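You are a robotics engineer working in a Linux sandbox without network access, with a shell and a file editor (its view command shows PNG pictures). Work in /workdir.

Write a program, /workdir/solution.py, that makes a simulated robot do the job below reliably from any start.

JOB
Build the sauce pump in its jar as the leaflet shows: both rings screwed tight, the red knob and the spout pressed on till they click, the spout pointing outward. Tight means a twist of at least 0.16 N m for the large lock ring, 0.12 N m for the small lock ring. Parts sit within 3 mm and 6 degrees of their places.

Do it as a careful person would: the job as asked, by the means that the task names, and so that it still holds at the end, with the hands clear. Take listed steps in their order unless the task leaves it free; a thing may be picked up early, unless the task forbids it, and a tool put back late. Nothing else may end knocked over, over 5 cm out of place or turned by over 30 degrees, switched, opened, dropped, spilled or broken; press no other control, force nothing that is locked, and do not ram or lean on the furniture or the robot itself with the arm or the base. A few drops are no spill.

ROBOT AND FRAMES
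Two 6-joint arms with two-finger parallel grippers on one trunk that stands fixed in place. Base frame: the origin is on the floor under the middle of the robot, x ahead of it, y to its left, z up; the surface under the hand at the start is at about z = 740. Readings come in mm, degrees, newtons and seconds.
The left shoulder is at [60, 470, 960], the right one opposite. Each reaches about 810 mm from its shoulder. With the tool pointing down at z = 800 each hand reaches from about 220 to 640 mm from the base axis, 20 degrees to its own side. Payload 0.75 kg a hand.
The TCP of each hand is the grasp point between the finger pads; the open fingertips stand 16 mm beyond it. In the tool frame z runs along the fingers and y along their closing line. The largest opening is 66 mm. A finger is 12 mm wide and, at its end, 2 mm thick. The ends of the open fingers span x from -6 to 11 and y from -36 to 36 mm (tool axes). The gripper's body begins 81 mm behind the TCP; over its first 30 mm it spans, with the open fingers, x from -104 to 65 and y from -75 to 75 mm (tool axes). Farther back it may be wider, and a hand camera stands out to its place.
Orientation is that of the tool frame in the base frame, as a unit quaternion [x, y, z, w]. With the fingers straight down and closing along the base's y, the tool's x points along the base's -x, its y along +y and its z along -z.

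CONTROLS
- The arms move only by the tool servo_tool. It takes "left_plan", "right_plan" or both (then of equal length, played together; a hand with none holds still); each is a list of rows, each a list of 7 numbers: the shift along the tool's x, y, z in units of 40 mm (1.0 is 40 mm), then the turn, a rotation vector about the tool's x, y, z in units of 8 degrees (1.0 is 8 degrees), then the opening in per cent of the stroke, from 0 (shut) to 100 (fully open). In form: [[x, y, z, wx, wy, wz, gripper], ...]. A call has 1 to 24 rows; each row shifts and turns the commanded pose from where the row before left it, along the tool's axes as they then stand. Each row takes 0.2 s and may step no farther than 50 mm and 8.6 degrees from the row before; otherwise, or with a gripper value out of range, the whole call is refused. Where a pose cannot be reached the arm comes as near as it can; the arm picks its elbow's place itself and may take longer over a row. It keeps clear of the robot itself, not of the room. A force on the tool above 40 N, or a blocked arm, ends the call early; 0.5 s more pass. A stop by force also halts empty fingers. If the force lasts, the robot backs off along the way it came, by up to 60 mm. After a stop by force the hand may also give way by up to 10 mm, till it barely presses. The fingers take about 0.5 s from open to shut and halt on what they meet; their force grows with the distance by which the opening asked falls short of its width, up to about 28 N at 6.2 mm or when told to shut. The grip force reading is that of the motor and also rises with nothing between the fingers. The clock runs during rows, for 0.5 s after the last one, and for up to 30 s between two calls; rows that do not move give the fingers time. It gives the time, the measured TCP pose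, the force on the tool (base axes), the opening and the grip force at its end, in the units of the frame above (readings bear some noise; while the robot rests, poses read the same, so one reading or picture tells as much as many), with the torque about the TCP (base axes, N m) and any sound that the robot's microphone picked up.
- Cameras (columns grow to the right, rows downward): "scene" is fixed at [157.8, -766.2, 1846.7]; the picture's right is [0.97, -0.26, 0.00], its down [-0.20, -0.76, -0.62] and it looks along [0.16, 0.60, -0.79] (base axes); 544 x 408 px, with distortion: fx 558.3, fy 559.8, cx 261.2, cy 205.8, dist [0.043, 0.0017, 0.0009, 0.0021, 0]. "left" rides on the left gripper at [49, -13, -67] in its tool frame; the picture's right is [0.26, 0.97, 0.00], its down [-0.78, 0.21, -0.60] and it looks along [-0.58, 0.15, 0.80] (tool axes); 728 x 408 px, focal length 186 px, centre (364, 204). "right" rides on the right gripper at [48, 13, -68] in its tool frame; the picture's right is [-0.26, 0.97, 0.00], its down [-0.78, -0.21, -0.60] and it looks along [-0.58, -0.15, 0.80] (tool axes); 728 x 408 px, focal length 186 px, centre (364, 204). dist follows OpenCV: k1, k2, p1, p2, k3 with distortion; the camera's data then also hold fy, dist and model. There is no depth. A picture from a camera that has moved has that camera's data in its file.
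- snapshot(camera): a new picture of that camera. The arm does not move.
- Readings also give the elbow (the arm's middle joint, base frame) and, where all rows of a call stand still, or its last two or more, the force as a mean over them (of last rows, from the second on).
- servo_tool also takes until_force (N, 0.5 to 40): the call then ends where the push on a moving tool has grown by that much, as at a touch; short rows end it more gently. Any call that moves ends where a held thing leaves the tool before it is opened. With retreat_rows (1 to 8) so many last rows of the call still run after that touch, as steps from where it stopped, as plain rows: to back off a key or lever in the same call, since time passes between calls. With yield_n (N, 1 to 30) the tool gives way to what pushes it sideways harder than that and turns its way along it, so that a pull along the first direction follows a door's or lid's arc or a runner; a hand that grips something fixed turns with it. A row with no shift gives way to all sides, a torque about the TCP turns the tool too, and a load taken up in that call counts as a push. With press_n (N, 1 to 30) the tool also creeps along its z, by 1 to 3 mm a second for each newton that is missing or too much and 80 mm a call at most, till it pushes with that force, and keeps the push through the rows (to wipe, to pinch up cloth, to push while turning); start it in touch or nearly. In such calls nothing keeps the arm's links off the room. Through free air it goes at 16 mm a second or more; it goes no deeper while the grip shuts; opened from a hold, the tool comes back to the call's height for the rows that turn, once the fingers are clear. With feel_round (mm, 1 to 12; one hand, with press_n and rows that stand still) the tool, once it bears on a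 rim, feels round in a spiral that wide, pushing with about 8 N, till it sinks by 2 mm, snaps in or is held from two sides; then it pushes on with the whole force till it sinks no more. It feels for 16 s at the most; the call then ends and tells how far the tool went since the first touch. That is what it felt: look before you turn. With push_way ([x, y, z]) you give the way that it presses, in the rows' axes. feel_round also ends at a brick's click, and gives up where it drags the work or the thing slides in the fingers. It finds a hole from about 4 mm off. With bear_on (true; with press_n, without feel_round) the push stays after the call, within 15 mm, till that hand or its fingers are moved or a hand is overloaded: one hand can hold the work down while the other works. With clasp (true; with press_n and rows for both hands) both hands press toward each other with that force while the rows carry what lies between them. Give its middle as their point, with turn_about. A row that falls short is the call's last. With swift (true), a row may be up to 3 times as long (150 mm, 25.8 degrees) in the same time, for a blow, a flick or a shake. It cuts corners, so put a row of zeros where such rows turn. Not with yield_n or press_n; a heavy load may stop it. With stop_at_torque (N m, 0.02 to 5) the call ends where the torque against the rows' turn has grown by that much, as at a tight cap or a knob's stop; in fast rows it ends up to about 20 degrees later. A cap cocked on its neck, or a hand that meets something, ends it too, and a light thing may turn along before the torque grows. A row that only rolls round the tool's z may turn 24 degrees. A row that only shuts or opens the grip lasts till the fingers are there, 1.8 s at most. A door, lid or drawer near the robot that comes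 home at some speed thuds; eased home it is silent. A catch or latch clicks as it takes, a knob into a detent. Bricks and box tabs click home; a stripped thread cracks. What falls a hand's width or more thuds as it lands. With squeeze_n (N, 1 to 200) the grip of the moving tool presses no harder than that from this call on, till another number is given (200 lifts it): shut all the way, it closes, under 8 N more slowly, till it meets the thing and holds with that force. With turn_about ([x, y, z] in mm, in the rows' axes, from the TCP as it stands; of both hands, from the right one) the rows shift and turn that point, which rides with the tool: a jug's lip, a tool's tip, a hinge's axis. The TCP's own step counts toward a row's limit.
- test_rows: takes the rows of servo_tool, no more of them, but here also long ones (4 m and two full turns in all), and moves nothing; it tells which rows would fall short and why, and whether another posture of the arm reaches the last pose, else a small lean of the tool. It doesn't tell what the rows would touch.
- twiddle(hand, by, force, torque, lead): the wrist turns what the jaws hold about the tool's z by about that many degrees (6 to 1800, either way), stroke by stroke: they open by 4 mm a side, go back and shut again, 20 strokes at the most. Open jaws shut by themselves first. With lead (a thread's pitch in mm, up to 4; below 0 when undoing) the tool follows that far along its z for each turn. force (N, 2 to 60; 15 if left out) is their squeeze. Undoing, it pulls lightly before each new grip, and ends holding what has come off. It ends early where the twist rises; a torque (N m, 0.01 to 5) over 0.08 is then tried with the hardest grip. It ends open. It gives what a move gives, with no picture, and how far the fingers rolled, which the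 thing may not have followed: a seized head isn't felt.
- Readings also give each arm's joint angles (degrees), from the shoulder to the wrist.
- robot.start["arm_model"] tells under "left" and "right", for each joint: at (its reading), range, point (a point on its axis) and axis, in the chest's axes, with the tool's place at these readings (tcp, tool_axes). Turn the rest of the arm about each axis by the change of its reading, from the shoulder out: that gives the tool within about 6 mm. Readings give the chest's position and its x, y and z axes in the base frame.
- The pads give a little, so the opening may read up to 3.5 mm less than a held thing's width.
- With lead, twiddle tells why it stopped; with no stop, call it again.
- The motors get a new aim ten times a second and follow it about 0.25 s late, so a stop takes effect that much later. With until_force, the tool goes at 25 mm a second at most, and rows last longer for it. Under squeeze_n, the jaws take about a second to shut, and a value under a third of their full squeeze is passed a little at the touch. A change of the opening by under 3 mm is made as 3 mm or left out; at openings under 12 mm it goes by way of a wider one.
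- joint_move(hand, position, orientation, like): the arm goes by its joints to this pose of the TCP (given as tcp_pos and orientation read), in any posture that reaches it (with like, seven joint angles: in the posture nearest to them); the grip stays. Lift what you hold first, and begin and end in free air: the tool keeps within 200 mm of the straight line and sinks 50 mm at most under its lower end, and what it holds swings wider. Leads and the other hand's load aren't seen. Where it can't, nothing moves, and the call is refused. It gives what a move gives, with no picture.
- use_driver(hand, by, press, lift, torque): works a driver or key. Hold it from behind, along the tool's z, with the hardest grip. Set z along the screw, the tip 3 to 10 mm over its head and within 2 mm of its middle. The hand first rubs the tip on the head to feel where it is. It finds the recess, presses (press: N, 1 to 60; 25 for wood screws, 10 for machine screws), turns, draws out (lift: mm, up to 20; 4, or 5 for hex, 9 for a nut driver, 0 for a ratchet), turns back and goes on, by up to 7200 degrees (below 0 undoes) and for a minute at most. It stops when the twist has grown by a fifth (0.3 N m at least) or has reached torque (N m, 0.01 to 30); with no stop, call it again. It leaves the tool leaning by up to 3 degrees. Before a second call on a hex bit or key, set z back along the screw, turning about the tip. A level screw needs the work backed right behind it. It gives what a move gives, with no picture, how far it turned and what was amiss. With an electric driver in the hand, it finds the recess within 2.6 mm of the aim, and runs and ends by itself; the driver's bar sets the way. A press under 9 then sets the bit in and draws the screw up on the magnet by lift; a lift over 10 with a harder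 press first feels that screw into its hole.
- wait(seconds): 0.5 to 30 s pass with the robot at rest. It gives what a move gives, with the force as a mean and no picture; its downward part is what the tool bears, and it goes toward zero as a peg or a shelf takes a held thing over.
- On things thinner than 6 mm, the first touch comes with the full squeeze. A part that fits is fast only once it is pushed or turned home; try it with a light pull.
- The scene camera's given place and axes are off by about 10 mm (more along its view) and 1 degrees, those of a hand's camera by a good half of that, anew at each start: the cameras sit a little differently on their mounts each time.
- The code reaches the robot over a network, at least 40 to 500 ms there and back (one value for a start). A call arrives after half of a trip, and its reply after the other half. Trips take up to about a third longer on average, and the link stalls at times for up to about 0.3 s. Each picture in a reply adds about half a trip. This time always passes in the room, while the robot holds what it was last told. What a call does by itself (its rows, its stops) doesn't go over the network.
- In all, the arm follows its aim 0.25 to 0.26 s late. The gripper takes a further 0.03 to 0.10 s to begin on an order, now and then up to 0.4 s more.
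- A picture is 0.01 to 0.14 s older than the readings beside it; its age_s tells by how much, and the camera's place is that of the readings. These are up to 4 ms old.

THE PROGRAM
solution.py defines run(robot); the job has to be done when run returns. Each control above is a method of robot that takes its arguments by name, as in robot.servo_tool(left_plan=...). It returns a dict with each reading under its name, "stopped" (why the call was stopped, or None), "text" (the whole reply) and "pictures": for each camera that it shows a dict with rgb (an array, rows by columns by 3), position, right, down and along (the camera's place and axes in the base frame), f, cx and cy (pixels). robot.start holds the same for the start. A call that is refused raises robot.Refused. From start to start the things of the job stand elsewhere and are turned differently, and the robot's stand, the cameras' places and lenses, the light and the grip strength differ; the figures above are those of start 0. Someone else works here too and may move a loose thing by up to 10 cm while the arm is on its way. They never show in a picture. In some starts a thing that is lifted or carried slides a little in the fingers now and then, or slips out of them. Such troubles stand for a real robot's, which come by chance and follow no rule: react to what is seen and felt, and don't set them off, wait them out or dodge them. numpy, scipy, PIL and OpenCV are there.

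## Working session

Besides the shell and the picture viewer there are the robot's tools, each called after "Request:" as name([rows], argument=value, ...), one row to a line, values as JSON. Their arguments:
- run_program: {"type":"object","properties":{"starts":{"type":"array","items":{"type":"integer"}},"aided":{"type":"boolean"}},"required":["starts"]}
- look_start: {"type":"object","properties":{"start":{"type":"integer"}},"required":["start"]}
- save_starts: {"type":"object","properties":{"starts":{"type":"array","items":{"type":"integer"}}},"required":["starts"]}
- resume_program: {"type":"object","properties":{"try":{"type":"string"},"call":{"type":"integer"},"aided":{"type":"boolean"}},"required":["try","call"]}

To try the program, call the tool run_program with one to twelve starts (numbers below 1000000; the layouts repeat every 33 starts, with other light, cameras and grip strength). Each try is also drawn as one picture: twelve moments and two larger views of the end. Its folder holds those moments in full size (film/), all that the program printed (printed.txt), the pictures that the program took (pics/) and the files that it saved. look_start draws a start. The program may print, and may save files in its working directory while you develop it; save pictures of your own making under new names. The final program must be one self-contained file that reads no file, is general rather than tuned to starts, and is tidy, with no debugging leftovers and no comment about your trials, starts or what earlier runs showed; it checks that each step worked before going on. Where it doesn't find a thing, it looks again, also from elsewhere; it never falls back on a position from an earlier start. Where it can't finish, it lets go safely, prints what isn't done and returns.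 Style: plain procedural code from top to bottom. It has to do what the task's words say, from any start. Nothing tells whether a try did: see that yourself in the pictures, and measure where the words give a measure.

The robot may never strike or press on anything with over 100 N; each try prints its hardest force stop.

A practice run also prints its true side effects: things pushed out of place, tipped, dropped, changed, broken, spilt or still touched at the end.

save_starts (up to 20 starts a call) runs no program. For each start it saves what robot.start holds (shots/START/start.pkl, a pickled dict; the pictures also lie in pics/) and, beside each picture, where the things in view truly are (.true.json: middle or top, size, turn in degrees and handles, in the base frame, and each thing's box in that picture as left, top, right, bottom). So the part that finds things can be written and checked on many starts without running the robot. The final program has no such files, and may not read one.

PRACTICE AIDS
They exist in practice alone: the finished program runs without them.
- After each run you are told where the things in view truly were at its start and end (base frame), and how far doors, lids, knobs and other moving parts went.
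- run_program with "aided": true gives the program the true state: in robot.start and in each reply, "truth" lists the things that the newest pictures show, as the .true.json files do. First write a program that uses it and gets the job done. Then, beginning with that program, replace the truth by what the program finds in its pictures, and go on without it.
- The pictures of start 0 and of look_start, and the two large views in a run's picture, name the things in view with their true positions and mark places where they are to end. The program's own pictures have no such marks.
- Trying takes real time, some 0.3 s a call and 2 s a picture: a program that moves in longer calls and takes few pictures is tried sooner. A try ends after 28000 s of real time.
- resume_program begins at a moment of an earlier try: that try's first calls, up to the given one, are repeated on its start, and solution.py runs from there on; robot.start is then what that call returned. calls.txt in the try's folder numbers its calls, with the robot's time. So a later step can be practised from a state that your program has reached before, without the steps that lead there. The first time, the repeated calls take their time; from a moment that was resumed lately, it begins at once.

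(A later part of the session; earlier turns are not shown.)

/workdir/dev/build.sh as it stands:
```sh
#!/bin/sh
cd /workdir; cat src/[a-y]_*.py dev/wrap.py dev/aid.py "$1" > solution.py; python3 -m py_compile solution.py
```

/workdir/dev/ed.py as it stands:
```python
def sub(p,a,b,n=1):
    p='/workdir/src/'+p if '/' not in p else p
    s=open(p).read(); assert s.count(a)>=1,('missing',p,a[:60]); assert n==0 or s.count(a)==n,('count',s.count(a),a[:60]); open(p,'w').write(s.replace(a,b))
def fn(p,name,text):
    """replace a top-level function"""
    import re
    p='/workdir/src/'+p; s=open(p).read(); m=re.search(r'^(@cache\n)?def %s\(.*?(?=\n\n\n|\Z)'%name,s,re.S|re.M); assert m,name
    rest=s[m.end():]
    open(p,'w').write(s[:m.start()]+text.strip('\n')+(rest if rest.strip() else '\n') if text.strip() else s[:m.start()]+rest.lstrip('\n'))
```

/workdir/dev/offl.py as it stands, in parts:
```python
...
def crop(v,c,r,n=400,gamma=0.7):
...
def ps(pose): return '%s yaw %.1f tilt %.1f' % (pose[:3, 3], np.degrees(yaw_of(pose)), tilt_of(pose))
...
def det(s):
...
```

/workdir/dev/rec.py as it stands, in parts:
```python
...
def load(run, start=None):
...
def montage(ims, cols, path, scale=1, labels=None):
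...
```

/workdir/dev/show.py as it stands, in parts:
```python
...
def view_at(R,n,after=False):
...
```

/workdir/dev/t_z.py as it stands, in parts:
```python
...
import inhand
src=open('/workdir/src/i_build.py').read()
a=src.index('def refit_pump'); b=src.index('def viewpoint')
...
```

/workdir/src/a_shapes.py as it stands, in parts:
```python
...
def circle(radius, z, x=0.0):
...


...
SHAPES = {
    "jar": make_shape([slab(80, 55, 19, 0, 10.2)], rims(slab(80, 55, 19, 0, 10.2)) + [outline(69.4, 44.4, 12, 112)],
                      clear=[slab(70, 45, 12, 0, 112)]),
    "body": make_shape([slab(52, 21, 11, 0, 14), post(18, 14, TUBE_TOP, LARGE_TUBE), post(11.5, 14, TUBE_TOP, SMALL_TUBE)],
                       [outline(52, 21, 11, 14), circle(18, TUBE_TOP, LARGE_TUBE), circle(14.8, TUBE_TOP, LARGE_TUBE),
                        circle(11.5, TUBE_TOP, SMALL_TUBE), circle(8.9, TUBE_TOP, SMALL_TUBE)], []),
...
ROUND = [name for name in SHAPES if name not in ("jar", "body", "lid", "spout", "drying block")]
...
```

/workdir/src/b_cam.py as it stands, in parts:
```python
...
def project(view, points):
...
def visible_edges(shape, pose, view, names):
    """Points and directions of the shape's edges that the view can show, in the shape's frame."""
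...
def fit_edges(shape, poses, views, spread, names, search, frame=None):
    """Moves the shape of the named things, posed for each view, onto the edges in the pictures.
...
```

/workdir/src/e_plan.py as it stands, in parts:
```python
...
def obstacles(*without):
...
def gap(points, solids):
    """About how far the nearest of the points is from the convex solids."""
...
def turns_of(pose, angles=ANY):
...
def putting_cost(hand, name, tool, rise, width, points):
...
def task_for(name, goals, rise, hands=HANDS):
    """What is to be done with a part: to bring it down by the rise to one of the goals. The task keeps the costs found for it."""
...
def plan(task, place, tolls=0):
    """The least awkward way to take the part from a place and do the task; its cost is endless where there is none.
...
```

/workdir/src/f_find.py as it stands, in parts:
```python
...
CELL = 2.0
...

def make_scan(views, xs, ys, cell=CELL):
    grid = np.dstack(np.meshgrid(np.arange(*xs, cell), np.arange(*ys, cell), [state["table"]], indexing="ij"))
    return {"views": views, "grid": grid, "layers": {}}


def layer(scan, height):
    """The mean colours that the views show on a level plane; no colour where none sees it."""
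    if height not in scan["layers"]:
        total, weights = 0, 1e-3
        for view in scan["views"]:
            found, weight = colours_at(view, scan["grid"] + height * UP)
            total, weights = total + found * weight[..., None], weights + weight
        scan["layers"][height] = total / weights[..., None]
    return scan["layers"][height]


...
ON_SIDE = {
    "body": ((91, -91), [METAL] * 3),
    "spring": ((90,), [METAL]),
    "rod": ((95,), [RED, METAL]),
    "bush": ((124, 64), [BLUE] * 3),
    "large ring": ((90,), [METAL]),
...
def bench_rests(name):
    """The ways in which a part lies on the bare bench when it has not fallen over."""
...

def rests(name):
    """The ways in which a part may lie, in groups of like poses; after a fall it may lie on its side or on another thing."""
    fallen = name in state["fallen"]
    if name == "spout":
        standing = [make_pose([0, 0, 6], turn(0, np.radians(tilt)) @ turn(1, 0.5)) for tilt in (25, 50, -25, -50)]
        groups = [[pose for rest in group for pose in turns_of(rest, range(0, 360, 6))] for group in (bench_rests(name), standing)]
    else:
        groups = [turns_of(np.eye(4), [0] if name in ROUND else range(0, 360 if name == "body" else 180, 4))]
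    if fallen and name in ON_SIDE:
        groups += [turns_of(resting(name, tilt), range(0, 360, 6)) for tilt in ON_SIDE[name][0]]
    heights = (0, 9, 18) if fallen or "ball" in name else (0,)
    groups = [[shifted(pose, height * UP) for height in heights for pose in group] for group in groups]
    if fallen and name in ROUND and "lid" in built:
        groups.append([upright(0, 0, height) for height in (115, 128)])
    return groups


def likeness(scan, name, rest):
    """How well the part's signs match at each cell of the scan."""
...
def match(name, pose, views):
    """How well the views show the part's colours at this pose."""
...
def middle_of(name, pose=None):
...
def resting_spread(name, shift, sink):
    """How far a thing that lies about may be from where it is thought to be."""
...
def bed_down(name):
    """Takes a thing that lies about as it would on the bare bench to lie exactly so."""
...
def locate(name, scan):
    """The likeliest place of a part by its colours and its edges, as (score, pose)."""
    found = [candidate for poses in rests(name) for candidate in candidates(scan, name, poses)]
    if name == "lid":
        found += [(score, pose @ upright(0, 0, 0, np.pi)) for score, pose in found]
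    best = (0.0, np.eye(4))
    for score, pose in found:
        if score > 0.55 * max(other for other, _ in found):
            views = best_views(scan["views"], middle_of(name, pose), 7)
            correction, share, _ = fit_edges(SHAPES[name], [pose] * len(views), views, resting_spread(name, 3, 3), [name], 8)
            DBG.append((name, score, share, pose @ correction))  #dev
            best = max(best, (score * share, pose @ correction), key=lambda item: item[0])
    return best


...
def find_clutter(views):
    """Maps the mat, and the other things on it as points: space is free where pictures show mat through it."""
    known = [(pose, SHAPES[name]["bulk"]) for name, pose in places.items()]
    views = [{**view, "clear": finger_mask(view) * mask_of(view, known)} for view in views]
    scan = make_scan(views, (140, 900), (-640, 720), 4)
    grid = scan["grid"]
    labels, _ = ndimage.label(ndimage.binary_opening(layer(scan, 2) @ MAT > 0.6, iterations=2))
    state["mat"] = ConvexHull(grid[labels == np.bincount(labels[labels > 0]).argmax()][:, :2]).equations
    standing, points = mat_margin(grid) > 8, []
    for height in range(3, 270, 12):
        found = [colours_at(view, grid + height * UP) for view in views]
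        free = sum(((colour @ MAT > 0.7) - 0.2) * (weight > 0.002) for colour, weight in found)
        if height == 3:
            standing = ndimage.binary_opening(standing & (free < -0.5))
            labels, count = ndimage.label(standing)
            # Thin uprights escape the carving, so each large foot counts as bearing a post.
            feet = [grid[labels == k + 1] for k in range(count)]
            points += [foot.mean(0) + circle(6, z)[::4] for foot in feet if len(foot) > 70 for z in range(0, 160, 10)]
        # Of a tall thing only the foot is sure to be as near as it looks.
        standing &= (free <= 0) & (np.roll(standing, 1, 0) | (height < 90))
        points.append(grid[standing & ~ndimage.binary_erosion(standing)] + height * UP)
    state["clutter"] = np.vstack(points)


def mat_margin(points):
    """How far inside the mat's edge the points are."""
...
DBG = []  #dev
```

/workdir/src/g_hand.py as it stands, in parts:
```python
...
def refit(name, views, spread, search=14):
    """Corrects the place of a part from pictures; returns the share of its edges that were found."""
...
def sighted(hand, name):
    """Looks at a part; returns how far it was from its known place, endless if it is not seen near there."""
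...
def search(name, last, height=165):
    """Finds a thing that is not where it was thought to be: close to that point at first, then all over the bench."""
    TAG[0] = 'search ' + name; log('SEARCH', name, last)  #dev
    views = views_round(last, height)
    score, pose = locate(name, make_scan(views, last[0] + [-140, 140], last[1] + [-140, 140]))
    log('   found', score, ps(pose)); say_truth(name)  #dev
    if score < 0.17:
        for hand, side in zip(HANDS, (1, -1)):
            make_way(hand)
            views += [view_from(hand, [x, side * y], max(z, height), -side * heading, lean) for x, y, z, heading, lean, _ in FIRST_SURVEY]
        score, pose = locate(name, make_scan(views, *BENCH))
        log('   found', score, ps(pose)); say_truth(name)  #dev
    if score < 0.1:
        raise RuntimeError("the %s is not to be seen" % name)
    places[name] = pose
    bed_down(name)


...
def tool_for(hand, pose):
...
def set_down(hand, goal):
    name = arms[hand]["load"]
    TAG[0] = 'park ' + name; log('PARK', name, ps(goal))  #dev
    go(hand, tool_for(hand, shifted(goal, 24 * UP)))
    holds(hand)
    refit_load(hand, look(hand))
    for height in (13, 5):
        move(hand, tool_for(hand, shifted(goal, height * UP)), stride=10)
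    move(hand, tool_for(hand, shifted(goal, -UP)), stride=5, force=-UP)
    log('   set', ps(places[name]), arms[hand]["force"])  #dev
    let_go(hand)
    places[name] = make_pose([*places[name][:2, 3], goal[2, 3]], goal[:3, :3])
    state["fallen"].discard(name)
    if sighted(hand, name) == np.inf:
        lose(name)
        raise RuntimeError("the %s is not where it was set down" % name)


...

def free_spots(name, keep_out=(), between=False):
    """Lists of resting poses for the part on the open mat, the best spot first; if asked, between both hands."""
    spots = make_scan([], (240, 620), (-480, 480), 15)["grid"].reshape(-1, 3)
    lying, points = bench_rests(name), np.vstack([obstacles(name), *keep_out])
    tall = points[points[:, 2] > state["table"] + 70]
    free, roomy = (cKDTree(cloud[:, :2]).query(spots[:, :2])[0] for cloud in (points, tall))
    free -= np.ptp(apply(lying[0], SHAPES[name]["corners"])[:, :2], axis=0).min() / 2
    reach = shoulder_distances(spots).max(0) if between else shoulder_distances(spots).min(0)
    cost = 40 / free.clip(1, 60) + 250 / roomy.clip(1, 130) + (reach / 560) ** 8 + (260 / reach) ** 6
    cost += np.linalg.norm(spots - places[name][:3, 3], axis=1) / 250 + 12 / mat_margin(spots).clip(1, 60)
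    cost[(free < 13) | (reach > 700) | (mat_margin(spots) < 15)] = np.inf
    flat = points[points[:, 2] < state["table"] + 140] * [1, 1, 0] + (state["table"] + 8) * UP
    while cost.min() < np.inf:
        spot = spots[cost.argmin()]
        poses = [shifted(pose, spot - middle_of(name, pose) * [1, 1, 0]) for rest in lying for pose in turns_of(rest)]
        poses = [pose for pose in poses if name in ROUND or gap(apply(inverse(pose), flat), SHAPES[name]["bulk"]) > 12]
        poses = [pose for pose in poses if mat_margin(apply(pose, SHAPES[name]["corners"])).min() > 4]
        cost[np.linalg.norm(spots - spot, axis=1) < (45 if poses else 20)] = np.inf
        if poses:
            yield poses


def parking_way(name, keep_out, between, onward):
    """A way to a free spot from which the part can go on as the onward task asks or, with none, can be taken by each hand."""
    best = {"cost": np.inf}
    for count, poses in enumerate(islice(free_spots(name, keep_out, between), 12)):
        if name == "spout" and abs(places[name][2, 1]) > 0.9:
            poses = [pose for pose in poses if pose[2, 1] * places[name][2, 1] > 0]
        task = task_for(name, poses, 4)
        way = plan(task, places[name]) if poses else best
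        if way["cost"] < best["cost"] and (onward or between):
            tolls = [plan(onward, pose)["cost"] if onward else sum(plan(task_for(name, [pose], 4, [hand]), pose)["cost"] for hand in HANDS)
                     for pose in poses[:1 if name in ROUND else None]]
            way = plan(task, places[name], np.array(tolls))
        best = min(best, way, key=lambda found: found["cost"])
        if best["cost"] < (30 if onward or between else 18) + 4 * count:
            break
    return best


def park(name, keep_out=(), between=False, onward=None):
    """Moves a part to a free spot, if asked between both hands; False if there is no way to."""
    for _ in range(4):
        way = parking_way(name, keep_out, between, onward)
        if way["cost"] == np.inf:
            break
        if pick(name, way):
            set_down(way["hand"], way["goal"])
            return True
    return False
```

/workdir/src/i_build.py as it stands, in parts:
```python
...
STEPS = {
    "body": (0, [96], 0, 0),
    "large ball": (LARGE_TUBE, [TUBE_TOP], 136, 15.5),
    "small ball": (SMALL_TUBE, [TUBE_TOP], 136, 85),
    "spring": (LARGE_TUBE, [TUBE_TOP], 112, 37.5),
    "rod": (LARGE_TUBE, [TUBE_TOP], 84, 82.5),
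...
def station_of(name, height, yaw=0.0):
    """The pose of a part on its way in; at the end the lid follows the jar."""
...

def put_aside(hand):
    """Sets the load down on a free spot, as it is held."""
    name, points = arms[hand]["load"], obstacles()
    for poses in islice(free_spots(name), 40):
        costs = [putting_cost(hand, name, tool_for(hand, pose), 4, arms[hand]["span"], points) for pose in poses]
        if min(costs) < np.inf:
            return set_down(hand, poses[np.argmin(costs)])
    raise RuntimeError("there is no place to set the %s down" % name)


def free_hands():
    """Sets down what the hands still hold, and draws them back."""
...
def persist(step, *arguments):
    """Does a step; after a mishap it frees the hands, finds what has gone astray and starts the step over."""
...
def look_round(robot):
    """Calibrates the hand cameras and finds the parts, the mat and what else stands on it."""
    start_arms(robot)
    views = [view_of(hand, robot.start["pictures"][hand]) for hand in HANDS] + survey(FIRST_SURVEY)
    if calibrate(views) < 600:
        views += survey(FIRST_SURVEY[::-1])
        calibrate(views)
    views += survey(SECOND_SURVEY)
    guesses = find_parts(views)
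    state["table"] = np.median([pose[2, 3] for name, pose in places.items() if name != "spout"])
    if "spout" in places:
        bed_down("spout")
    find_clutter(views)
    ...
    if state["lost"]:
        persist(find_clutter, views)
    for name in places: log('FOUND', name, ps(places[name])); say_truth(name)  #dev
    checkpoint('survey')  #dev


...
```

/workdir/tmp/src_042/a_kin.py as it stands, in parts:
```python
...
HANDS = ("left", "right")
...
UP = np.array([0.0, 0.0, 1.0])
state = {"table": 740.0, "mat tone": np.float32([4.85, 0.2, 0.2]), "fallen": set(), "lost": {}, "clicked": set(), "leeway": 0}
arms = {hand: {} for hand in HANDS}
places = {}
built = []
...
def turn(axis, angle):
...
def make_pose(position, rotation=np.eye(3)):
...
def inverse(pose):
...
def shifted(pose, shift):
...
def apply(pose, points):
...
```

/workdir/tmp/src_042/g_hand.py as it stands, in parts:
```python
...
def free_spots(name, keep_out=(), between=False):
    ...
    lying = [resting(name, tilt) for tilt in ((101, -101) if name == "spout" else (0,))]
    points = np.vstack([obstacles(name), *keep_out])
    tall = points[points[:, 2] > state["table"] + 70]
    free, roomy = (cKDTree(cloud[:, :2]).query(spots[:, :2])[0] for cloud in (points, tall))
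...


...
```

View /workdir/tmp/o.png

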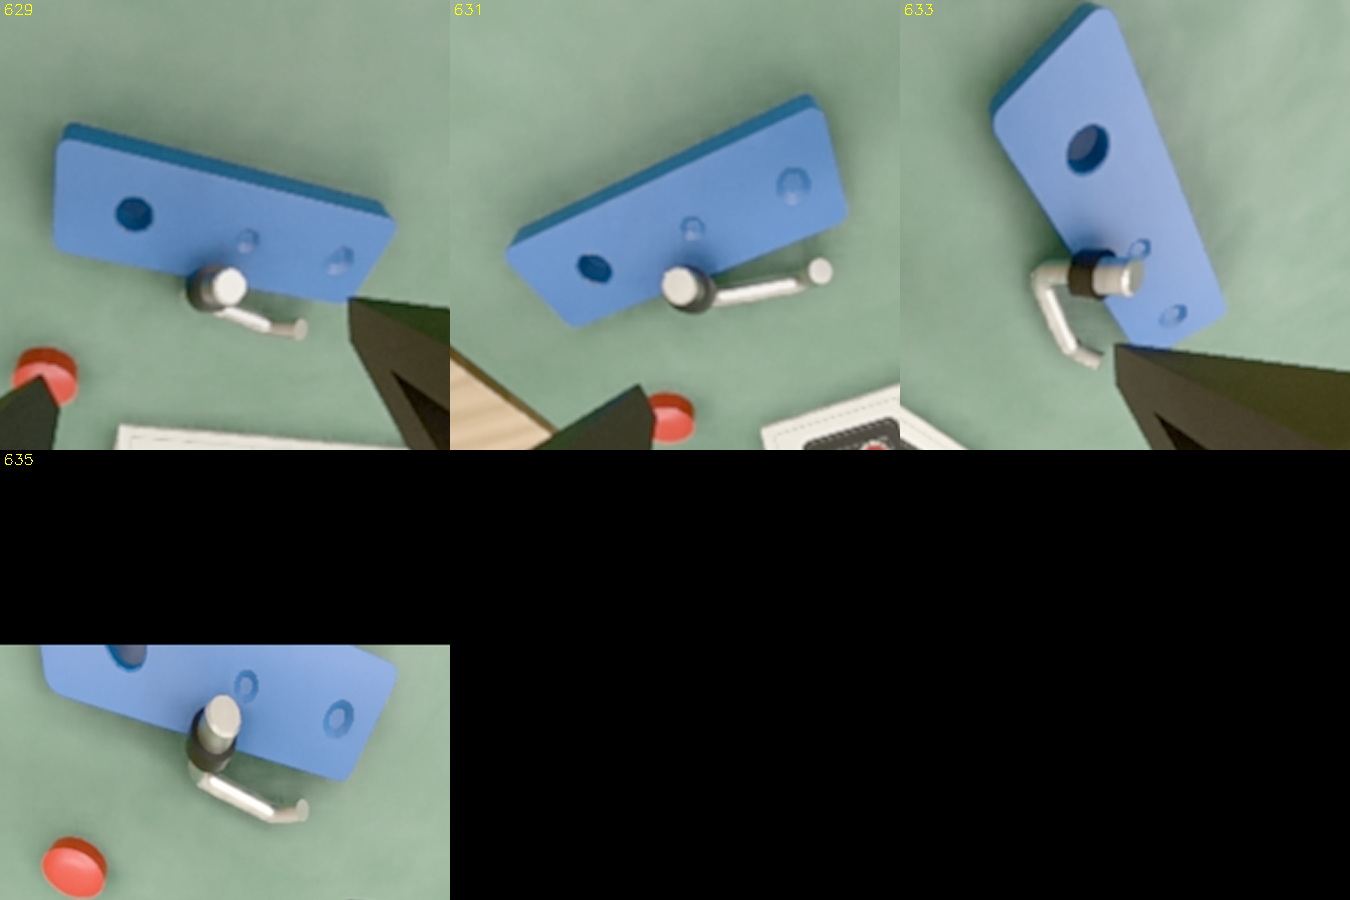

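```bash
cd /workdir/dev; python3 - <<'EOF'
from ed import *
fn('f_find.py','resting','''
def resting(name, tilt, pitch=0):
    """The part tilted and pitched by so many degrees, with its lowest point at no height."""
    rotation = turn(0, np.radians(tilt)) @ turn(1, np.radians(pitch))
    return make_pose(-(SHAPES[name]["corners"] @ rotation[2]).min() * UP, rotation)
''')
sub('f_find.py','''    if fallen and name in ROUND and "lid" in built:
''','''    if fallen and name == "spout":
        for tilt in range(-72, 73, 16):
            pitches = np.linspace(0, 360, round(20 * np.cos(np.radians(tilt))), endpoint=False)
            groups.append([pose for pitch in pitches for pose in turns_of(resting(name, tilt, pitch), range(0, 360, 10))])
    if fallen and name in ROUND and "lid" in built:
''')
EOF
cat > t_sp.py <<'EOF'
from gates import *
import offl
G_=offl.__dict__; G_.update(say_truth=lambda *a:0, TAG=[''])
R=load(44,108); ck=pickle.load(open('../runs/044_start108/ck_608.pkl','rb')); state.update(ck[0]); built[:]=ck[3]
V=[view_at(R,r['n']) for r in R if r['call'][0]=='snapshot' and 628<=r['n']<=673]
pickle.dump((V,dict(state),{h:dict(arms[h]) for h in HANDS},dict(places),list(built)),open('../tmp/sp108.pkl','wb'))
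print(len(V),list(places)); state['fallen']={'spout'}; last=np.array([612.56,-150.66,871])
t=time.time(); DBG.clear(); sc,P=locate('spout',make_scan(V[:4],last[0]+[-140,140],last[1]+[-140,140])); print(sc,ps(P),middle_of('spout',P),time.time()-t)
for n,a,b,Q in DBG: print('%.2f %.2f'%(a,b),ps(Q),middle_of('spout',Q))
places['spout']=P
ims=[]
for v in V[:4]:
    im,M=crop(v,middle_of('spout'),70,450,.6)
    for p in project(v,apply(P,visible_edges(SHAPES['spout'],P,v,['spout'])[:,:3]))@M[:,:2].T+M[:,2]: cv2.circle(im,(int(p[0]*16),int(p[1]*16)),16,(255,0,255),-1,cv2.LINE_AA,4)
    ims.append(im)
montage(ims,2,'/workdir/tmp/o.png')
EOF
python3 t_sp.py
```

```text
22 ['lid', 'jar', 'body', 'drying block', 'knob', 'rod', 'bush', 'first collar', 'second collar', 'large ring', 'spring', 'large ball', 'small ball', 'small ring']
0.18339871262416252 [ 750.88 -104.5   773.56] yaw -5.5 tilt 81.7 [ 776.2  -138.61  762.22] 8.262178897857666
0.54 0.21 [ 739.06 -132.28  761.97] yaw 53.5 tilt 96.5 [ 782.62 -126.81  759.66]
0.52 0.17 [ 727.39 -112.87  761.48] yaw 5.2 tilt 107.8 [ 760.05 -140.47  751.23]
0.50 0.20 [ 752.29 -175.84  778.28] yaw 32.4 tilt 94.1 [ 760.71 -132.72  776.45]
0.50 0.16 [730.72 -81.9  758.9 ] yaw -107.5 tilt 103.7 [ 751.3  -119.97  751.14]
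0.48 0.21 [755.35 -66.73 762.79] yaw -9.2 tilt 96.1 [ 780.06 -102.94  759.35]
0.47 0.21 [ 733.51 -152.6   758.18] yaw 107.5 tilt 98.7 [ 754.73 -114.72  751.24]
0.73 0.17 [ 720.68 -149.37  752.22] yaw -66.1 tilt 56.9 [ 758.52 -170.67  759.16]
0.67 0.19 [ 728.98 -116.53  758.21] yaw -118.6 tilt 54.5 [ 734.51 -159.23  767.12]
0.61 0.17 [ 736.84 -138.7   744.22] yaw -61.7 tilt 36.6 [ 767.43 -168.18  755.54]
0.57 0.21 [ 730.61 -159.73  754.9 ] yaw -43.4 tilt 54.0 [ 772.66 -164.34  766.9 ]
0.55 0.16 [739.88 -34.41 768.22] yaw -47.0 tilt 31.9 [776.01 -52.48 785.59]
0.54 0.14 [ 747.69 -105.18  750.  ] yaw 54.7 tilt 32.0 [760.83 -65.94 764.86]
0.53 0.16 [ 745.39 -112.44  752.29] yaw -21.6 tilt 70.0 [784.84 -95.71 762.15]
0.53 0.25 [ 754.61 -170.36  772.31] yaw 24.3 tilt 92.7 [ 767.87 -129.31  763.81]
0.52 0.16 [ 744.47 -140.54  743.  ] yaw 8.4 tilt 83.0 [ 768.16 -104.94  753.26]
0.47 0.20 [ 726.59 -118.47  774.07] yaw -33.6 tilt 98.0 [ 767.36 -107.53  761.74]
0.46 0.22 [ 731.31 -100.1   767.41] yaw -62.9 tilt 106.1 [ 772.51 -113.17  759.36]
0.45 0.14 [ 728.36 -137.6   761.07] yaw -117.2 tilt 79.6 [ 742.25 -179.26  758.99]
0.66 0.17 [ 712.51 -158.23  769.44] yaw -61.9 tilt 74.5 [ 753.99 -171.32  763.01]
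0.60 0.19 [ 750.56 -168.43  788.31] yaw 30.1 tilt 120.4 [ 760.65 -130.81  767.92]
0.59 0.15 [ 707.35 -135.34  768.67] yaw -93.6 tilt 78.6 [ 736.53 -166.84  759.19]
0.59 0.18 [ 753.45 -145.4   787.18] yaw 41.2 tilt 126.2 [ 756.88 -108.31  763.81]
0.58 0.17 [ 717.19 -111.63  771.29] yaw -121.8 tilt 79.5 [ 728.43 -152.78  760.63]
0.57 0.16 [ 739.81 -112.02  748.04] yaw -21.6 tilt 56.4 [779.07 -98.95 762.91]
0.67 0.22 [ 752.61 -143.63  789.37] yaw 61.6 tilt 140.6 [ 751.35 -104.25  769.85]
0.66 0.18 [ 730.77 -144.11  744.88] yaw -67.4 tilt 47.6 [ 765.26 -168.99  756.05]
0.64 0.15 [ 732.84 -118.65  741.33] yaw -115.6 tilt 46.4 [ 736.83 -160.78  753.26]
0.61 0.16 [ 742.62 -163.32  799.32] yaw 36.6 tilt 139.1 [ 753.1  -129.48  773.29]
0.59 0.19 [ 711.04 -139.87  762.53] yaw -67.3 tilt 61.9 [ 748.6  -162.56  759.72]
0.58 0.17 [ 690.67 -156.7   800.64] yaw -80.7 tilt 96.3 [ 724.   -165.41  773.31]
0.69 0.22 [ 748.9  -153.74  793.47] yaw 83.4 tilt 150.4 [ 740.13 -114.97  774.68]
0.62 0.19 [ 727.62 -165.02  814.22] yaw 0.6 tilt 144.4 [ 746.92 -148.55  778.3 ]
0.61 0.17 [ 742.42 -108.07  749.23] yaw -74.1 tilt 65.5 [ 763.82 -101.09  787.  ]
0.61 0.17 [744.71 -46.07 820.48] yaw 44.3 tilt 138.0 [740.95 -33.07 778.64]
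0.61 0.20 [ 739.26 -133.87  750.48] yaw 161.5 tilt 45.5 [ 726.47 -146.47  790.62]
0.60 0.16 [748.29 -78.42 799.95] yaw 88.7 tilt 156.9 [736.65 -45.83 772.82]
0.65 0.19 [ 743.93 -108.91  744.19] yaw -74.4 tilt 34.5 [ 751.59 -115.15  787.04]
0.62 0.20 [735.67 -53.   828.16] yaw 6.8 tilt 125.6 [729.38 -42.9  785.83]
0.62 0.21 [ 748.7  -128.53  743.5 ] yaw -112.5 tilt 21.0 [ 741.3  -166.13  765.05]
0.62 0.18 [ 729.82 -156.21  801.81] yaw 2.3 tilt 168.6 [ 759.25 -148.69  770.03]
0.61 0.21 [ 751.39 -159.54  790.88] yaw 114.5 tilt 143.5 [ 728.55 -122.9   782.57]
0.59 0.22 [744.9  -79.75 787.68] yaw -117.0 tilt 136.8 [ 732.31 -121.74  784.23]
0.63 0.17 [ 733.52 -113.43  750.02] yaw -65.1 tilt 33.2 [ 746.21 -154.09  760.91]
0.62 0.19 [751.86 -84.71 787.84] yaw -114.2 tilt 145.1 [ 731.03 -122.32  778.64]
0.60 0.13 [ 749.46 -101.6   825.16] yaw -34.8 tilt 121.7 [ 736.66 -105.17  783.25]
0.60 0.14 [ 746.98 -139.22  822.69] yaw 51.2 tilt 128.1 [ 748.03 -147.18  779.46]
0.59 0.22 [ 738.78 -155.15  748.1 ] yaw -140.9 tilt 22.0 [ 724.91 -163.77  788.92]
0.58 0.25 [737.82 -44.76 773.33] yaw 62.5 tilt 59.8 [765.32 -11.81 763.76]
0.62 0.18 [ 750.67 -162.99  744.44] yaw -139.5 tilt 32.5 [ 726.32 -164.54  781.02]
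0.61 0.22 [ 733.99 -143.36  796.69] yaw 49.3 tilt 157.5 [ 763.89 -127.26  768.76]
0.61 0.17 [ 735.28 -124.97  745.66] yaw 101.5 tilt 44.5 [ 749.22 -112.72  785.52]
0.60 0.21 [ 706.13 -110.    779.91] yaw -9.4 tilt 61.3 [ 739.29 -138.    772.83]
0.59 0.22 [734.03 -42.4  776.78] yaw 89.0 tilt 66.5 [757.87  -7.39 765.01]
0.58 0.15 [ 704.63 -133.4   785.67] yaw 9.2 tilt 63.5 [ 744.65 -148.81  775.95]
0.61 0.21 [ 738.87 -117.2   750.3 ] yaw 15.5 tilt 43.0 [ 779.56 -126.95  763.82]
0.60 0.15 [ 728.45 -132.48  765.26] yaw -15.8 tilt 58.2 [ 757.32 -165.62  763.94]
0.56 0.17 [735.2  -24.15 782.09] yaw 3.0 tilt 79.2 [762.99 -53.25 764.36]
0.56 0.28 [ 567.6  -169.13  782.92] yaw 83.0 tilt 140.6 [ 591.57 -139.55  760.93]
0.55 0.15 [ 733.75 -101.3   743.72] yaw 105.1 tilt 44.7 [744.98 -61.04 757.38]
0.55 0.20 [ 749.17 -135.97  789.24] yaw -25.4 tilt 138.2 [ 769.2  -168.94  768.14]
0.63 0.29 [ 750.88 -104.5   773.56] yaw -5.5 tilt 81.7 [ 776.2  -138.61  762.22]
0.61 0.16 [ 739.32 -130.06  747.79] yaw 32.6 tilt 55.3 [ 780.51 -134.8   762.43]
0.58 0.15 [ 560.97 -168.42  775.63] yaw 90.8 tilt 125.5 [ 586.4  -135.51  761.39]
0.56 0.19 [752.25 -76.56 787.67] yaw -32.7 tilt 119.8 [ 761.4 -115.4  769.2]
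0.53 0.16 [ 718.33 -123.06  774.01] yaw 19.0 tilt 70.6 [ 758.51 -140.58  770.56]
0.52 0.19 [ 717.36 -162.9   770.09] yaw 114.9 tilt 82.3 [ 734.13 -124.05  758.12]
0.54 0.22 [753.44 -73.27 771.68] yaw -27.9 tilt 89.7 [ 764.4  -115.3   764.89]
0.52 0.21 [ 731.81 -133.53  768.71] yaw 59.8 tilt 107.5 [ 773.06 -123.32  757.41]
0.52 0.18 [ 740.04 -105.82  747.14] yaw -0.5 tilt 81.8 [ 767.16 -137.7   760.6 ]
0.50 0.17 [ 725.1  -113.85  773.22] yaw 139.2 tilt 98.4 [724.98 -71.97 759.82]
0.45 0.18 [ 726.47 -160.19  761.74] yaw 88.8 tilt 113.8 [ 756.39 -130.4   749.47]
0.45 0.20 [728.53 -84.45 759.04] yaw 16.8 tilt 115.2 [ 764.99 -103.69  743.77]
```

```bash
cd /workdir/dev; python3 - <<'EOF'
from ed import *
fn('f_find.py','make_scan','''
def make_scan(views, xs, ys, cell=CELL):
    """A grid on the bench to search in; once the open mat is known, nothing else counts."""
    grid = np.dstack(np.meshgrid(np.arange(*xs, cell), np.arange(*ys, cell), [state["table"]], indexing="ij"))
    counts = state["open mat"].query(grid)[0][..., None] < 8 if "open mat" in state else True
    return {"views": views, "grid": grid, "counts": counts, "layers": {}}
''')
sub('f_find.py','scan["layers"][height] = total / weights[..., None]','scan["layers"][height] = scan["counts"] * total / weights[..., None]')
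sub('f_find.py','''    """Maps the mat, and the other things on it as points: space is free where pictures show mat through it."""''',
'''    """Maps the mat and, as points, the other things on it: space is free where pictures show mat through it."""''')
sub('f_find.py','''            labels, count = ndimage.label(standing)
''','''            state["free cells"] = grid[(mat_margin(grid) > 0) & ~ndimage.binary_dilation(standing, iterations=2)]
            labels, count = ndimage.label(standing)
''')
sub('i_build.py','''        persist(find_clutter, views)
''','''        persist(find_clutter, views)
    state["open mat"] = cKDTree(state["free cells"])
''')
EOF
cat > t_sp.py <<'EOF'
from gates import *
import offl
G_=offl.__dict__; G_.update(say_truth=lambda *a:0, TAG=[''])
V0,_=det(108); find_clutter(V0); fc=state['free cells']
V,st,A,P,B=pickle.load(open('../tmp/sp108.pkl','rb')); state.update(st); built[:]=B; places.clear(); places.update(P)
for h in HANDS: arms[h].update(A[h])
state['open mat']=cKDTree(fc); state['fallen']={'spout'}; last=np.array([612.56,-150.66,871])
t=time.time(); DBG.clear(); sc,P=locate('spout',make_scan(V[:4],last[0]+[-140,140],last[1]+[-140,140])); print(sc,ps(P),middle_of('spout',P),time.time()-t)
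for n,a,b,Q in sorted(DBG,key=lambda d:-d[1]*d[2])[:8]: print('%.2f %.2f'%(a,b),ps(Q),middle_of('spout',Q))
places['spout']=P
for k in range(3): print(refit('spout',V[:4],resting_spread('spout',3,3),8),match('spout',places['spout'],V[:4]),ps(places['spout']))
P=places['spout']; ims=[]
for v in V[:4]:
    im,M=crop(v,middle_of('spout'),70,400,.6)
    for p in project(v,apply(P,visible_edges(SHAPES['spout'],P,v,['spout'])[:,:3]))@M[:,:2].T+M[:,2]: cv2.circle(im,(int(p[0]*16),int(p[1]*16)),16,(255,0,255),-1,cv2.LINE_AA,4)
    ims.append(im)
im=np.zeros((400,400,3),np.uint8); c=((fc[:,:2]-[100,-700])/3.6).astype(int); im[c[:,0],c[:,1]]=(0,200,0); ims.append(im)
montage(ims,3,'/workdir/tmp/o.png')
EOF
python3 t_sp.py
```

```text
0.15650960887487084 [ 567.6  -169.13  782.92] yaw 83.0 tilt 140.6 [ 591.57 -139.55  760.93] 10.319263219833374
0.56 0.28 [ 567.6  -169.13  782.92] yaw 83.0 tilt 140.6 [ 591.57 -139.55  760.93]
0.45 0.23 [ 710.87 -177.77  803.92] yaw 4.8 tilt 90.1 [ 728.57 -144.17  781.77]
0.56 0.18 [ 710.66 -150.39  818.72] yaw -20.5 tilt 131.2 [ 721.66 -136.92  778.33]
0.57 0.18 [ 710.64 -147.23  815.49] yaw -74.9 tilt 159.8 [ 722.5  -165.04  777.07]
0.58 0.17 [ 718.55 -169.42  823.82] yaw -46.1 tilt 141.2 [ 726.21 -168.7   780.53]
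0.59 0.15 [ 723.06 -179.    819.85] yaw -3.5 tilt 114.8 [ 724.14 -156.42  782.14]
0.50 0.18 [ 724.38 -148.27  802.89] yaw 16.0 tilt 114.0 [ 728.32 -119.01  770.3 ]
0.58 0.15 [ 560.97 -168.42  775.63] yaw 90.8 tilt 125.5 [ 586.4  -135.51  761.39]
0.4142002078779597 0.40141657 [ 563.39 -165.46  787.2 ] yaw 79.6 tilt 139.3
0.4215902963278166 0.38573152 [ 562.92 -165.13  787.87] yaw 79.2 tilt 139.1
0.4231563318215936 0.38434035 [ 562.89 -165.08  787.94] yaw 79.1 tilt 139.1
```

View /workdir/tmp/o.png

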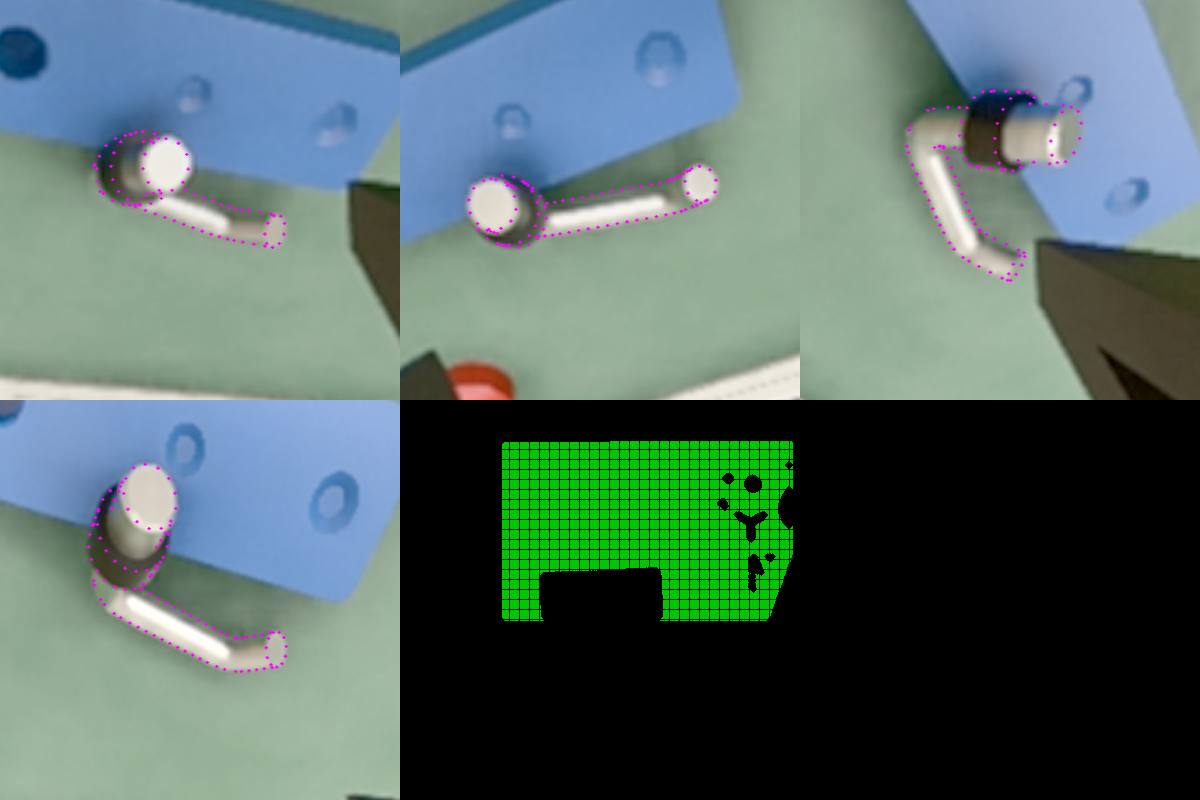

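```bash
cd /workdir/dev; python3 - <<'EOF'
from ed import *
sub('f_find.py','''            correction, share, _ = fit_edges(SHAPES[name], [pose] * len(views), views, resting_spread(name, 3, 3), [name], 8)
            DBG.append((name, score, share, pose @ correction))  #dev
            best = max(best, (score * share, pose @ correction), key=lambda item: item[0])
''','''            for _ in range(1 + (name in state["fallen"])):
                correction, share, _ = fit_edges(SHAPES[name], [pose] * len(views), views, resting_spread(name, 3, 3), [name], 8)
                pose = pose @ correction
            DBG.append((name, score, share, pose))  #dev
            best = max(best, (score * share, pose), key=lambda item: item[0])
''')
EOF
cat >> t_sp.py <<'EOF'
name='spout'; _,gates,release,_=STEPS[name]; angles=range(-135,136,15)
for h in HANDS: arms[h]['load']=None
for lee in (0,4):
    state['leeway']=lee
    onward=task_for(name,turns_of(station_of(name,release),angles),gates[0]-release)
    t=time.time(); print('direct',plan(onward,places[name])['cost'],time.time()-t)
    for b,o in ((False,onward),(True,onward),(True,None),(False,None)):
        t=time.time(); w=parking_way(name,(),b,o); print(lee,b,bool(o),w['cost'],w.get('hand'),w.get('width'),time.time()-t)
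EOF
python3 t_sp.py; cat sim.py
```

```text
0.23291118406986627 [ 563.39 -165.46  787.2 ] yaw 79.6 tilt 139.3 [ 589.46 -139.14  763.51] 14.948558330535889
0.56 0.41 [ 563.39 -165.46  787.2 ] yaw 79.6 tilt 139.3 [ 589.46 -139.14  763.51]
0.57 0.20 [ 710.57 -146.89  813.99] yaw -75.0 tilt 160.6 [ 722.96 -165.66  776.21]
0.58 0.20 [ 561.33 -168.43  778.12] yaw 88.1 tilt 129.2 [ 587.04 -136.42  762.39]
0.45 0.24 [ 711.07 -178.31  805.12] yaw 5.4 tilt 90.0 [ 728.37 -144.52  782.93]
0.58 0.18 [ 719.62 -169.7   822.79] yaw -47.1 tilt 141.0 [ 727.23 -168.97  779.49]
0.56 0.18 [ 710.31 -150.17  819.06] yaw -20.7 tilt 131.3 [ 721.26 -136.86  778.62]
0.49 0.20 [ 693.81 -109.66  799.29] yaw -84.1 tilt 67.5 [ 712.16 -146.7   784.31]
0.41 0.23 [ 721.62 -176.9   787.66] yaw 15.7 tilt 86.1 [ 737.67 -139.29  771.51]
0.42159029632678957 0.38573152 [ 562.92 -165.13  787.87] yaw 79.2 tilt 139.1
0.4231563318201927 0.38434035 [ 562.89 -165.08  787.94] yaw 79.1 tilt 139.1
0.4238233336655877 0.3840443 [ 562.89 -165.08  787.95] yaw 79.1 tilt 139.1
direct inf 0.09276413917541504
0 False True 27.100054152436204 right 22 5.73570704460144
0 True True 30.96344107318386 right 22 11.10623836517334
0 True False 34.558475676437574 right 22 34.12856912612915
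0 False False 12.519759292261991 right 22 0.2720372676849365
direct inf 0.04367256164550781
4 False True 23.15537307149789 right 22 5.146573066711426
4 True True 31.91707355094746 right 22 7.611547470092773
4 True False 29.482222024184246 right 22 11.401682376861572
4 False False 11.19396430226861 right 22 0.44342803955078125
"""kinematic dry run of the whole plan on cached layouts"""
exec(open("/workdir/dev/offl.py").read())
import traceback
cv2.setNumThreads(1)
TAG=['']; LOG=[]; VERB='-v' in sys.argv
def log(*a):
    if a and str(a[0]).split()[0] in ('PICK','PARK','SLIDE','STATION','RELAY','SCREW','PRESS'):
        LOG.append(a)
        if VERB: print(*a)
def say_truth(*a): pass
def checkpoint(*a): pass
def say_gate(*a): pass
PLAY=PLAY*0; SAG=SAG*0; STIFFNESS=STIFFNESS*1e6
def send(commands,**o):
    for h,p in commands.items():
        arms[h]['command']=p[-1]; arms[h]['joints']=joints_for(h,p[-1]); arms[h]['lag']=np.zeros(6)
        if arms[h]['load']: places[arms[h]['load']]=true_pose(h)@arms[h]['grip']
        else: arms[h]['width']=arms[h]['opening'] or 3
    return 'torque' if 'stop_at_torque' in o else None
def look(h): return {'things':{}}
def sighted(h,n): return 0
def holds(h): arms[h]['width']=arms[h]['span']
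def refit_load(*a): pass
def refit(*a): return 1
def refit_pump(*a): return 1,100
def seen_inside(n): return True
def in_fingers(h): return True
def stroke(h,n,a): return 1000,True
def press_home(h): state['clicked'].add(arms[h]['load'])
def search(*a): pass
def renew_command(h): pass
def draw(s):
    im=np.full((330,620,3),255,np.uint8); f=lambda p:np.column_stack([310-p[:,1]/2,330-(p[:,0]-160)/2]).astype(int)
    def dots(p,c):
        q=f(p); q=q[(q>=0).all(1)&(q<[620,330]).all(1)]; im[q[:,1],q[:,0]]=c
    dots(state['clutter'],(150,150,150)); g=make_scan([],(160,820),(-620,620),2)['grid'].reshape(-1,3); dots(g[abs(mat_margin(g))<1.2],(0,160,0))
    for n,P in places.items():
        dots(apply(P,skin(n)),(255,0,0) if n=='jar' else (0,0,255) if 'block' in n else (0,0,0))
        if n not in built: cv2.putText(im,''.join(w[:2] for w in n.split()),tuple(f(P[None,:3,3])[0]+[6,-6]),0,.35,(160,0,160),1)
    cv2.imwrite(f'/workdir/tmp/sim_{s}.png',im[...,::-1]); pickle.dump((dict(places),list(built)),open(f'/workdir/tmp/sim_{s}.pkl','wb'))
for s in [int(a) for a in sys.argv[1:] if a.isdigit()]:
    det(s); state['table']=np.median([p[2,3] for n,p in places.items() if n!='spout']); LOG.clear(); state['reply']={h+k:np.zeros(3) for h in HANDS for k in('_moment','_finger_force')}; state['reply']['heard']='snap'; t=time.time(); err=''
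    for h in HANDS: arms[h]['lag']=np.zeros(6)
    try:
        for n in STEPS:
            place(n)
            if n in TIGHT: screw(n)
            if n=='spout': press_on(n)
    except Exception as e:
        err='FAIL '+repr(e)+' at '+TAG[0]
        draw(s)
        if VERB or not isinstance(e,RuntimeError): traceback.print_exc()
    print(s,'%.0fs'%(time.time()-t),places['jar'][:2,3].round(),'parks',[a[1] for a in LOG if a[0]=='PARK'],'relays',[a[1] for a in LOG if a[0]=='RELAY'],'arcs',[a[3] for a in LOG if a[0]=='SCREW'],
          'hard',[(a[1],a[3][5:]) for a in LOG if a[0]=='PICK' and float(a[3][5:])>17],err,flush=True)
```

```bash
cd /workdir/dev; python3 - <<'EOF'
from ed import *
fn('f_find.py','resting','''
def lowered(name, rotation):
    """The part turned so, with its lowest point at no height."""
    return make_pose(-(SHAPES[name]["corners"] @ rotation[2]).min() * UP, rotation)


def resting(name, tilt, pitch=0):
    return lowered(name, turn(0, np.radians(tilt)) @ turn(1, np.radians(pitch)))
''')
fn('f_find.py','rests','''
def rests(name):
    """The ways in which a part may lie, in groups of like poses; after a fall it may lie on its side or on another thing."""
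    fallen, on_lid = name in state["fallen"], (115, 128) if "lid" in built else ()
    if name == "spout":
        standing = [make_pose([0, 0, 6], turn(0, np.radians(tilt)) @ turn(1, 0.5)) for tilt in (25, 50, -25, -50)]
        groups = [[pose for rest in group for pose in turns_of(rest, range(0, 360, 6))] for group in (bench_rests(name), standing)]
    else:
        groups = [turns_of(np.eye(4), [0] if name in ROUND else range(0, 360 if name == "body" else 180, 4))]
    if fallen and name in ON_SIDE:
        groups += [turns_of(resting(name, tilt), range(0, 360, 6)) for tilt in ON_SIDE[name][0]]
    levels = [(0, 9, 18), on_lid] if fallen else [(0, 9, 18) if "ball" in name else (0,)]
    groups = [[shifted(pose, height * UP) for height in heights for pose in group] for group in groups for heights in levels if heights]
    for tilt in range(-72, 73, 16) if fallen and name == "spout" else []:
        pitches = np.linspace(0, 360, round(20 * np.cos(np.radians(tilt))), endpoint=False)
        groups.append([pose for pitch in pitches for pose in turns_of(resting(name, tilt, pitch), range(0, 360, 10))])
    return groups
''')
sub('g_hand.py','''def free_spots(name, keep_out=(), between=False):
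    """Lists of resting poses for the part on the open mat, the best spot first; if asked, between both hands."""''','''def free_spots(name, lying, keep_out=(), between=False):
    """Lists of poses for the part, lying in one of these ways on the open mat, the best spot first; if asked, between both hands."""''')
sub('g_hand.py','''    lying, points = bench_rests(name), np.vstack([obstacles(name), *keep_out])
''','''    points = np.vstack([obstacles(name), *keep_out])
''')
sub('g_hand.py','''if name in ROUND or gap(apply(inverse(pose), flat), SHAPES[name]["bulk"]) > 12]''','''if gap(apply(inverse(pose), flat), SHAPES[name]["bulk"]) > 12]''')
sub('g_hand.py','def parking_way(name, keep_out, between, onward):','def parking_way(name, lying, keep_out, between, onward):')
sub('g_hand.py','free_spots(name, keep_out, between), 12','free_spots(name, lying, keep_out, between), 12')
sub('g_hand.py','''        way = parking_way(name, keep_out, between, onward)
''','''        way = parking_way(name, bench_rests(name), keep_out, between, onward)
        if way["cost"] == np.inf and name in state["fallen"] and not (between or onward):
            way = parking_way(name, [lowered(name, places[name][:3, :3])], keep_out, between, onward)
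''')
sub('g_hand.py','''    state["fallen"].discard(name)
    if sighted(hand, name) == np.inf:''','''    bed_down(name)
    if sighted(hand, name) == np.inf:''')
fn('i_build.py','put_aside','''
def put_aside(hand):
    """Sets the load down on a free spot: the right way up if that can be done, else as it hangs."""
    name, points = arms[hand]["load"], obstacles()
    for lying in (bench_rests(name), [lowered(name, places[name][:3, :3])]):
        for poses in islice(free_spots(name, lying), 40):
            costs = [putting_cost(hand, name, tool_for(hand, pose), 4, arms[hand]["span"], points) for pose in poses]
            if min(costs) < np.inf:
                return set_down(hand, poses[np.argmin(costs)])
    raise RuntimeError("there is no place to set the %s down" % name)
''')
EOF
sed -i 's/parking_way(name,(),b,o)/parking_way(name,bench_rests(name),(),b,o)/' t_sp.py; python3 t_sp.py | cut -c1-150; grep -n "def bed_down" -A12 ../src/f_find.py
```

```text
0.23291118406986627 [ 563.39 -165.46  787.2 ] yaw 79.6 tilt 139.3 [ 589.46 -139.14  763.51] 20.234994649887085
0.56 0.41 [ 563.39 -165.46  787.2 ] yaw 79.6 tilt 139.3 [ 589.46 -139.14  763.51]
0.57 0.20 [ 710.57 -146.89  813.99] yaw -75.0 tilt 160.6 [ 722.96 -165.66  776.21]
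0.58 0.20 [ 561.33 -168.43  778.12] yaw 88.1 tilt 129.2 [ 587.04 -136.42  762.39]
0.45 0.24 [ 711.07 -178.31  805.12] yaw 5.4 tilt 90.0 [ 728.37 -144.52  782.93]
0.58 0.18 [ 719.62 -169.7   822.79] yaw -47.1 tilt 141.0 [ 727.23 -168.97  779.49]
0.56 0.18 [ 710.31 -150.17  819.06] yaw -20.7 tilt 131.3 [ 721.26 -136.86  778.62]
0.49 0.20 [ 693.81 -109.66  799.29] yaw -84.1 tilt 67.5 [ 712.16 -146.7   784.31]
0.41 0.23 [ 721.62 -176.9   787.66] yaw 15.7 tilt 86.1 [ 737.67 -139.29  771.51]
0.42159029632678957 0.38573152 [ 562.92 -165.13  787.87] yaw 79.2 tilt 139.1
0.4231563318201927 0.38434035 [ 562.89 -165.08  787.94] yaw 79.1 tilt 139.1
0.4238233336655877 0.3840443 [ 562.89 -165.08  787.95] yaw 79.1 tilt 139.1
direct inf 0.14331722259521484
0 False True 27.100054152436204 right 22 9.906639099121094
0 True True 30.96344107318386 right 22 17.001973390579224
0 True False 34.558475676437574 right 22 40.82937955856323
0 False False 12.519759292261991 right 22 0.37169551849365234
direct inf 0.054961204528808594
4 False True 23.15537307149789 right 22 6.511573314666748
4 True True 31.91707355094746 right 22 7.673114776611328
4 True False 29.482222024184246 right 22 14.118019819259644
4 False False 11.19396430226861 right 22 0.29670190811157227
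197:def bed_down(name):
198-    """Takes a thing that lies about as it would on the bare bench to lie exactly so."""
199-    for rest in bench_rests(name):
200-        rest = upright(0, 0, state["table"], yaw_of(places[name])) @ rest
201-        shift = middle_of(name) - middle_of(name, rest)
202-        if rest[2, :3] @ places[name][2, :3] > 0.99 and abs(shift[2]) < 3:
203-            places[name] = shifted(rest, shift * [1, 1, 0])
204-            state["fallen"].discard(name)
205-
206-
207-def overlaps(name, pose):
208-    """Whether the part would lie inside one that is known."""
209-    centres = np.array([np.mean(piece["rings"], (0, 1)) for piece in SHAPES[name]["bulk"]])
```

```bash
cd /workdir; cat dev/par.sh; cd dev; ./par.sh dev/sim.py 102 112 114 115 2>&1 | cut -c1-220; cd ..; dev/build.sh dev/e18.py; rm -rf tmp/src_045; cp -r src tmp/src_045
```

```text
#!/bin/sh
# par.sh script starts... : runs on two cores
export OMP_NUM_THREADS=1 OPENBLAS_NUM_THREADS=1
s=$1; shift; cd /workdir; echo "$@" | tr ' ' '\n' | xargs -P2 -n1 python3 $s 2>&1 | sort -n -s -k1,1
102 37s [294.  48.] parks ['spout', 'first collar', 'small ball', 'second collar'] relays [] arcs [320, 150] hard [] 
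112 24s [318. -24.] parks ['knob'] relays [] arcs [320, 260] hard [('spout', '18.4')] 
114 34s [330.  12.] parks ['knob', 'second collar', 'large ball', 'lid', 'spout'] relays ['lid', 'spout'] arcs [320, 270] hard [('body', '19.6'), ('lid', '21.6'), ('spout', '23.4')] 
115 28s [318.  12.] parks ['lid', 'body', 'first collar'] relays [] arcs [320, 260] hard [] 
```

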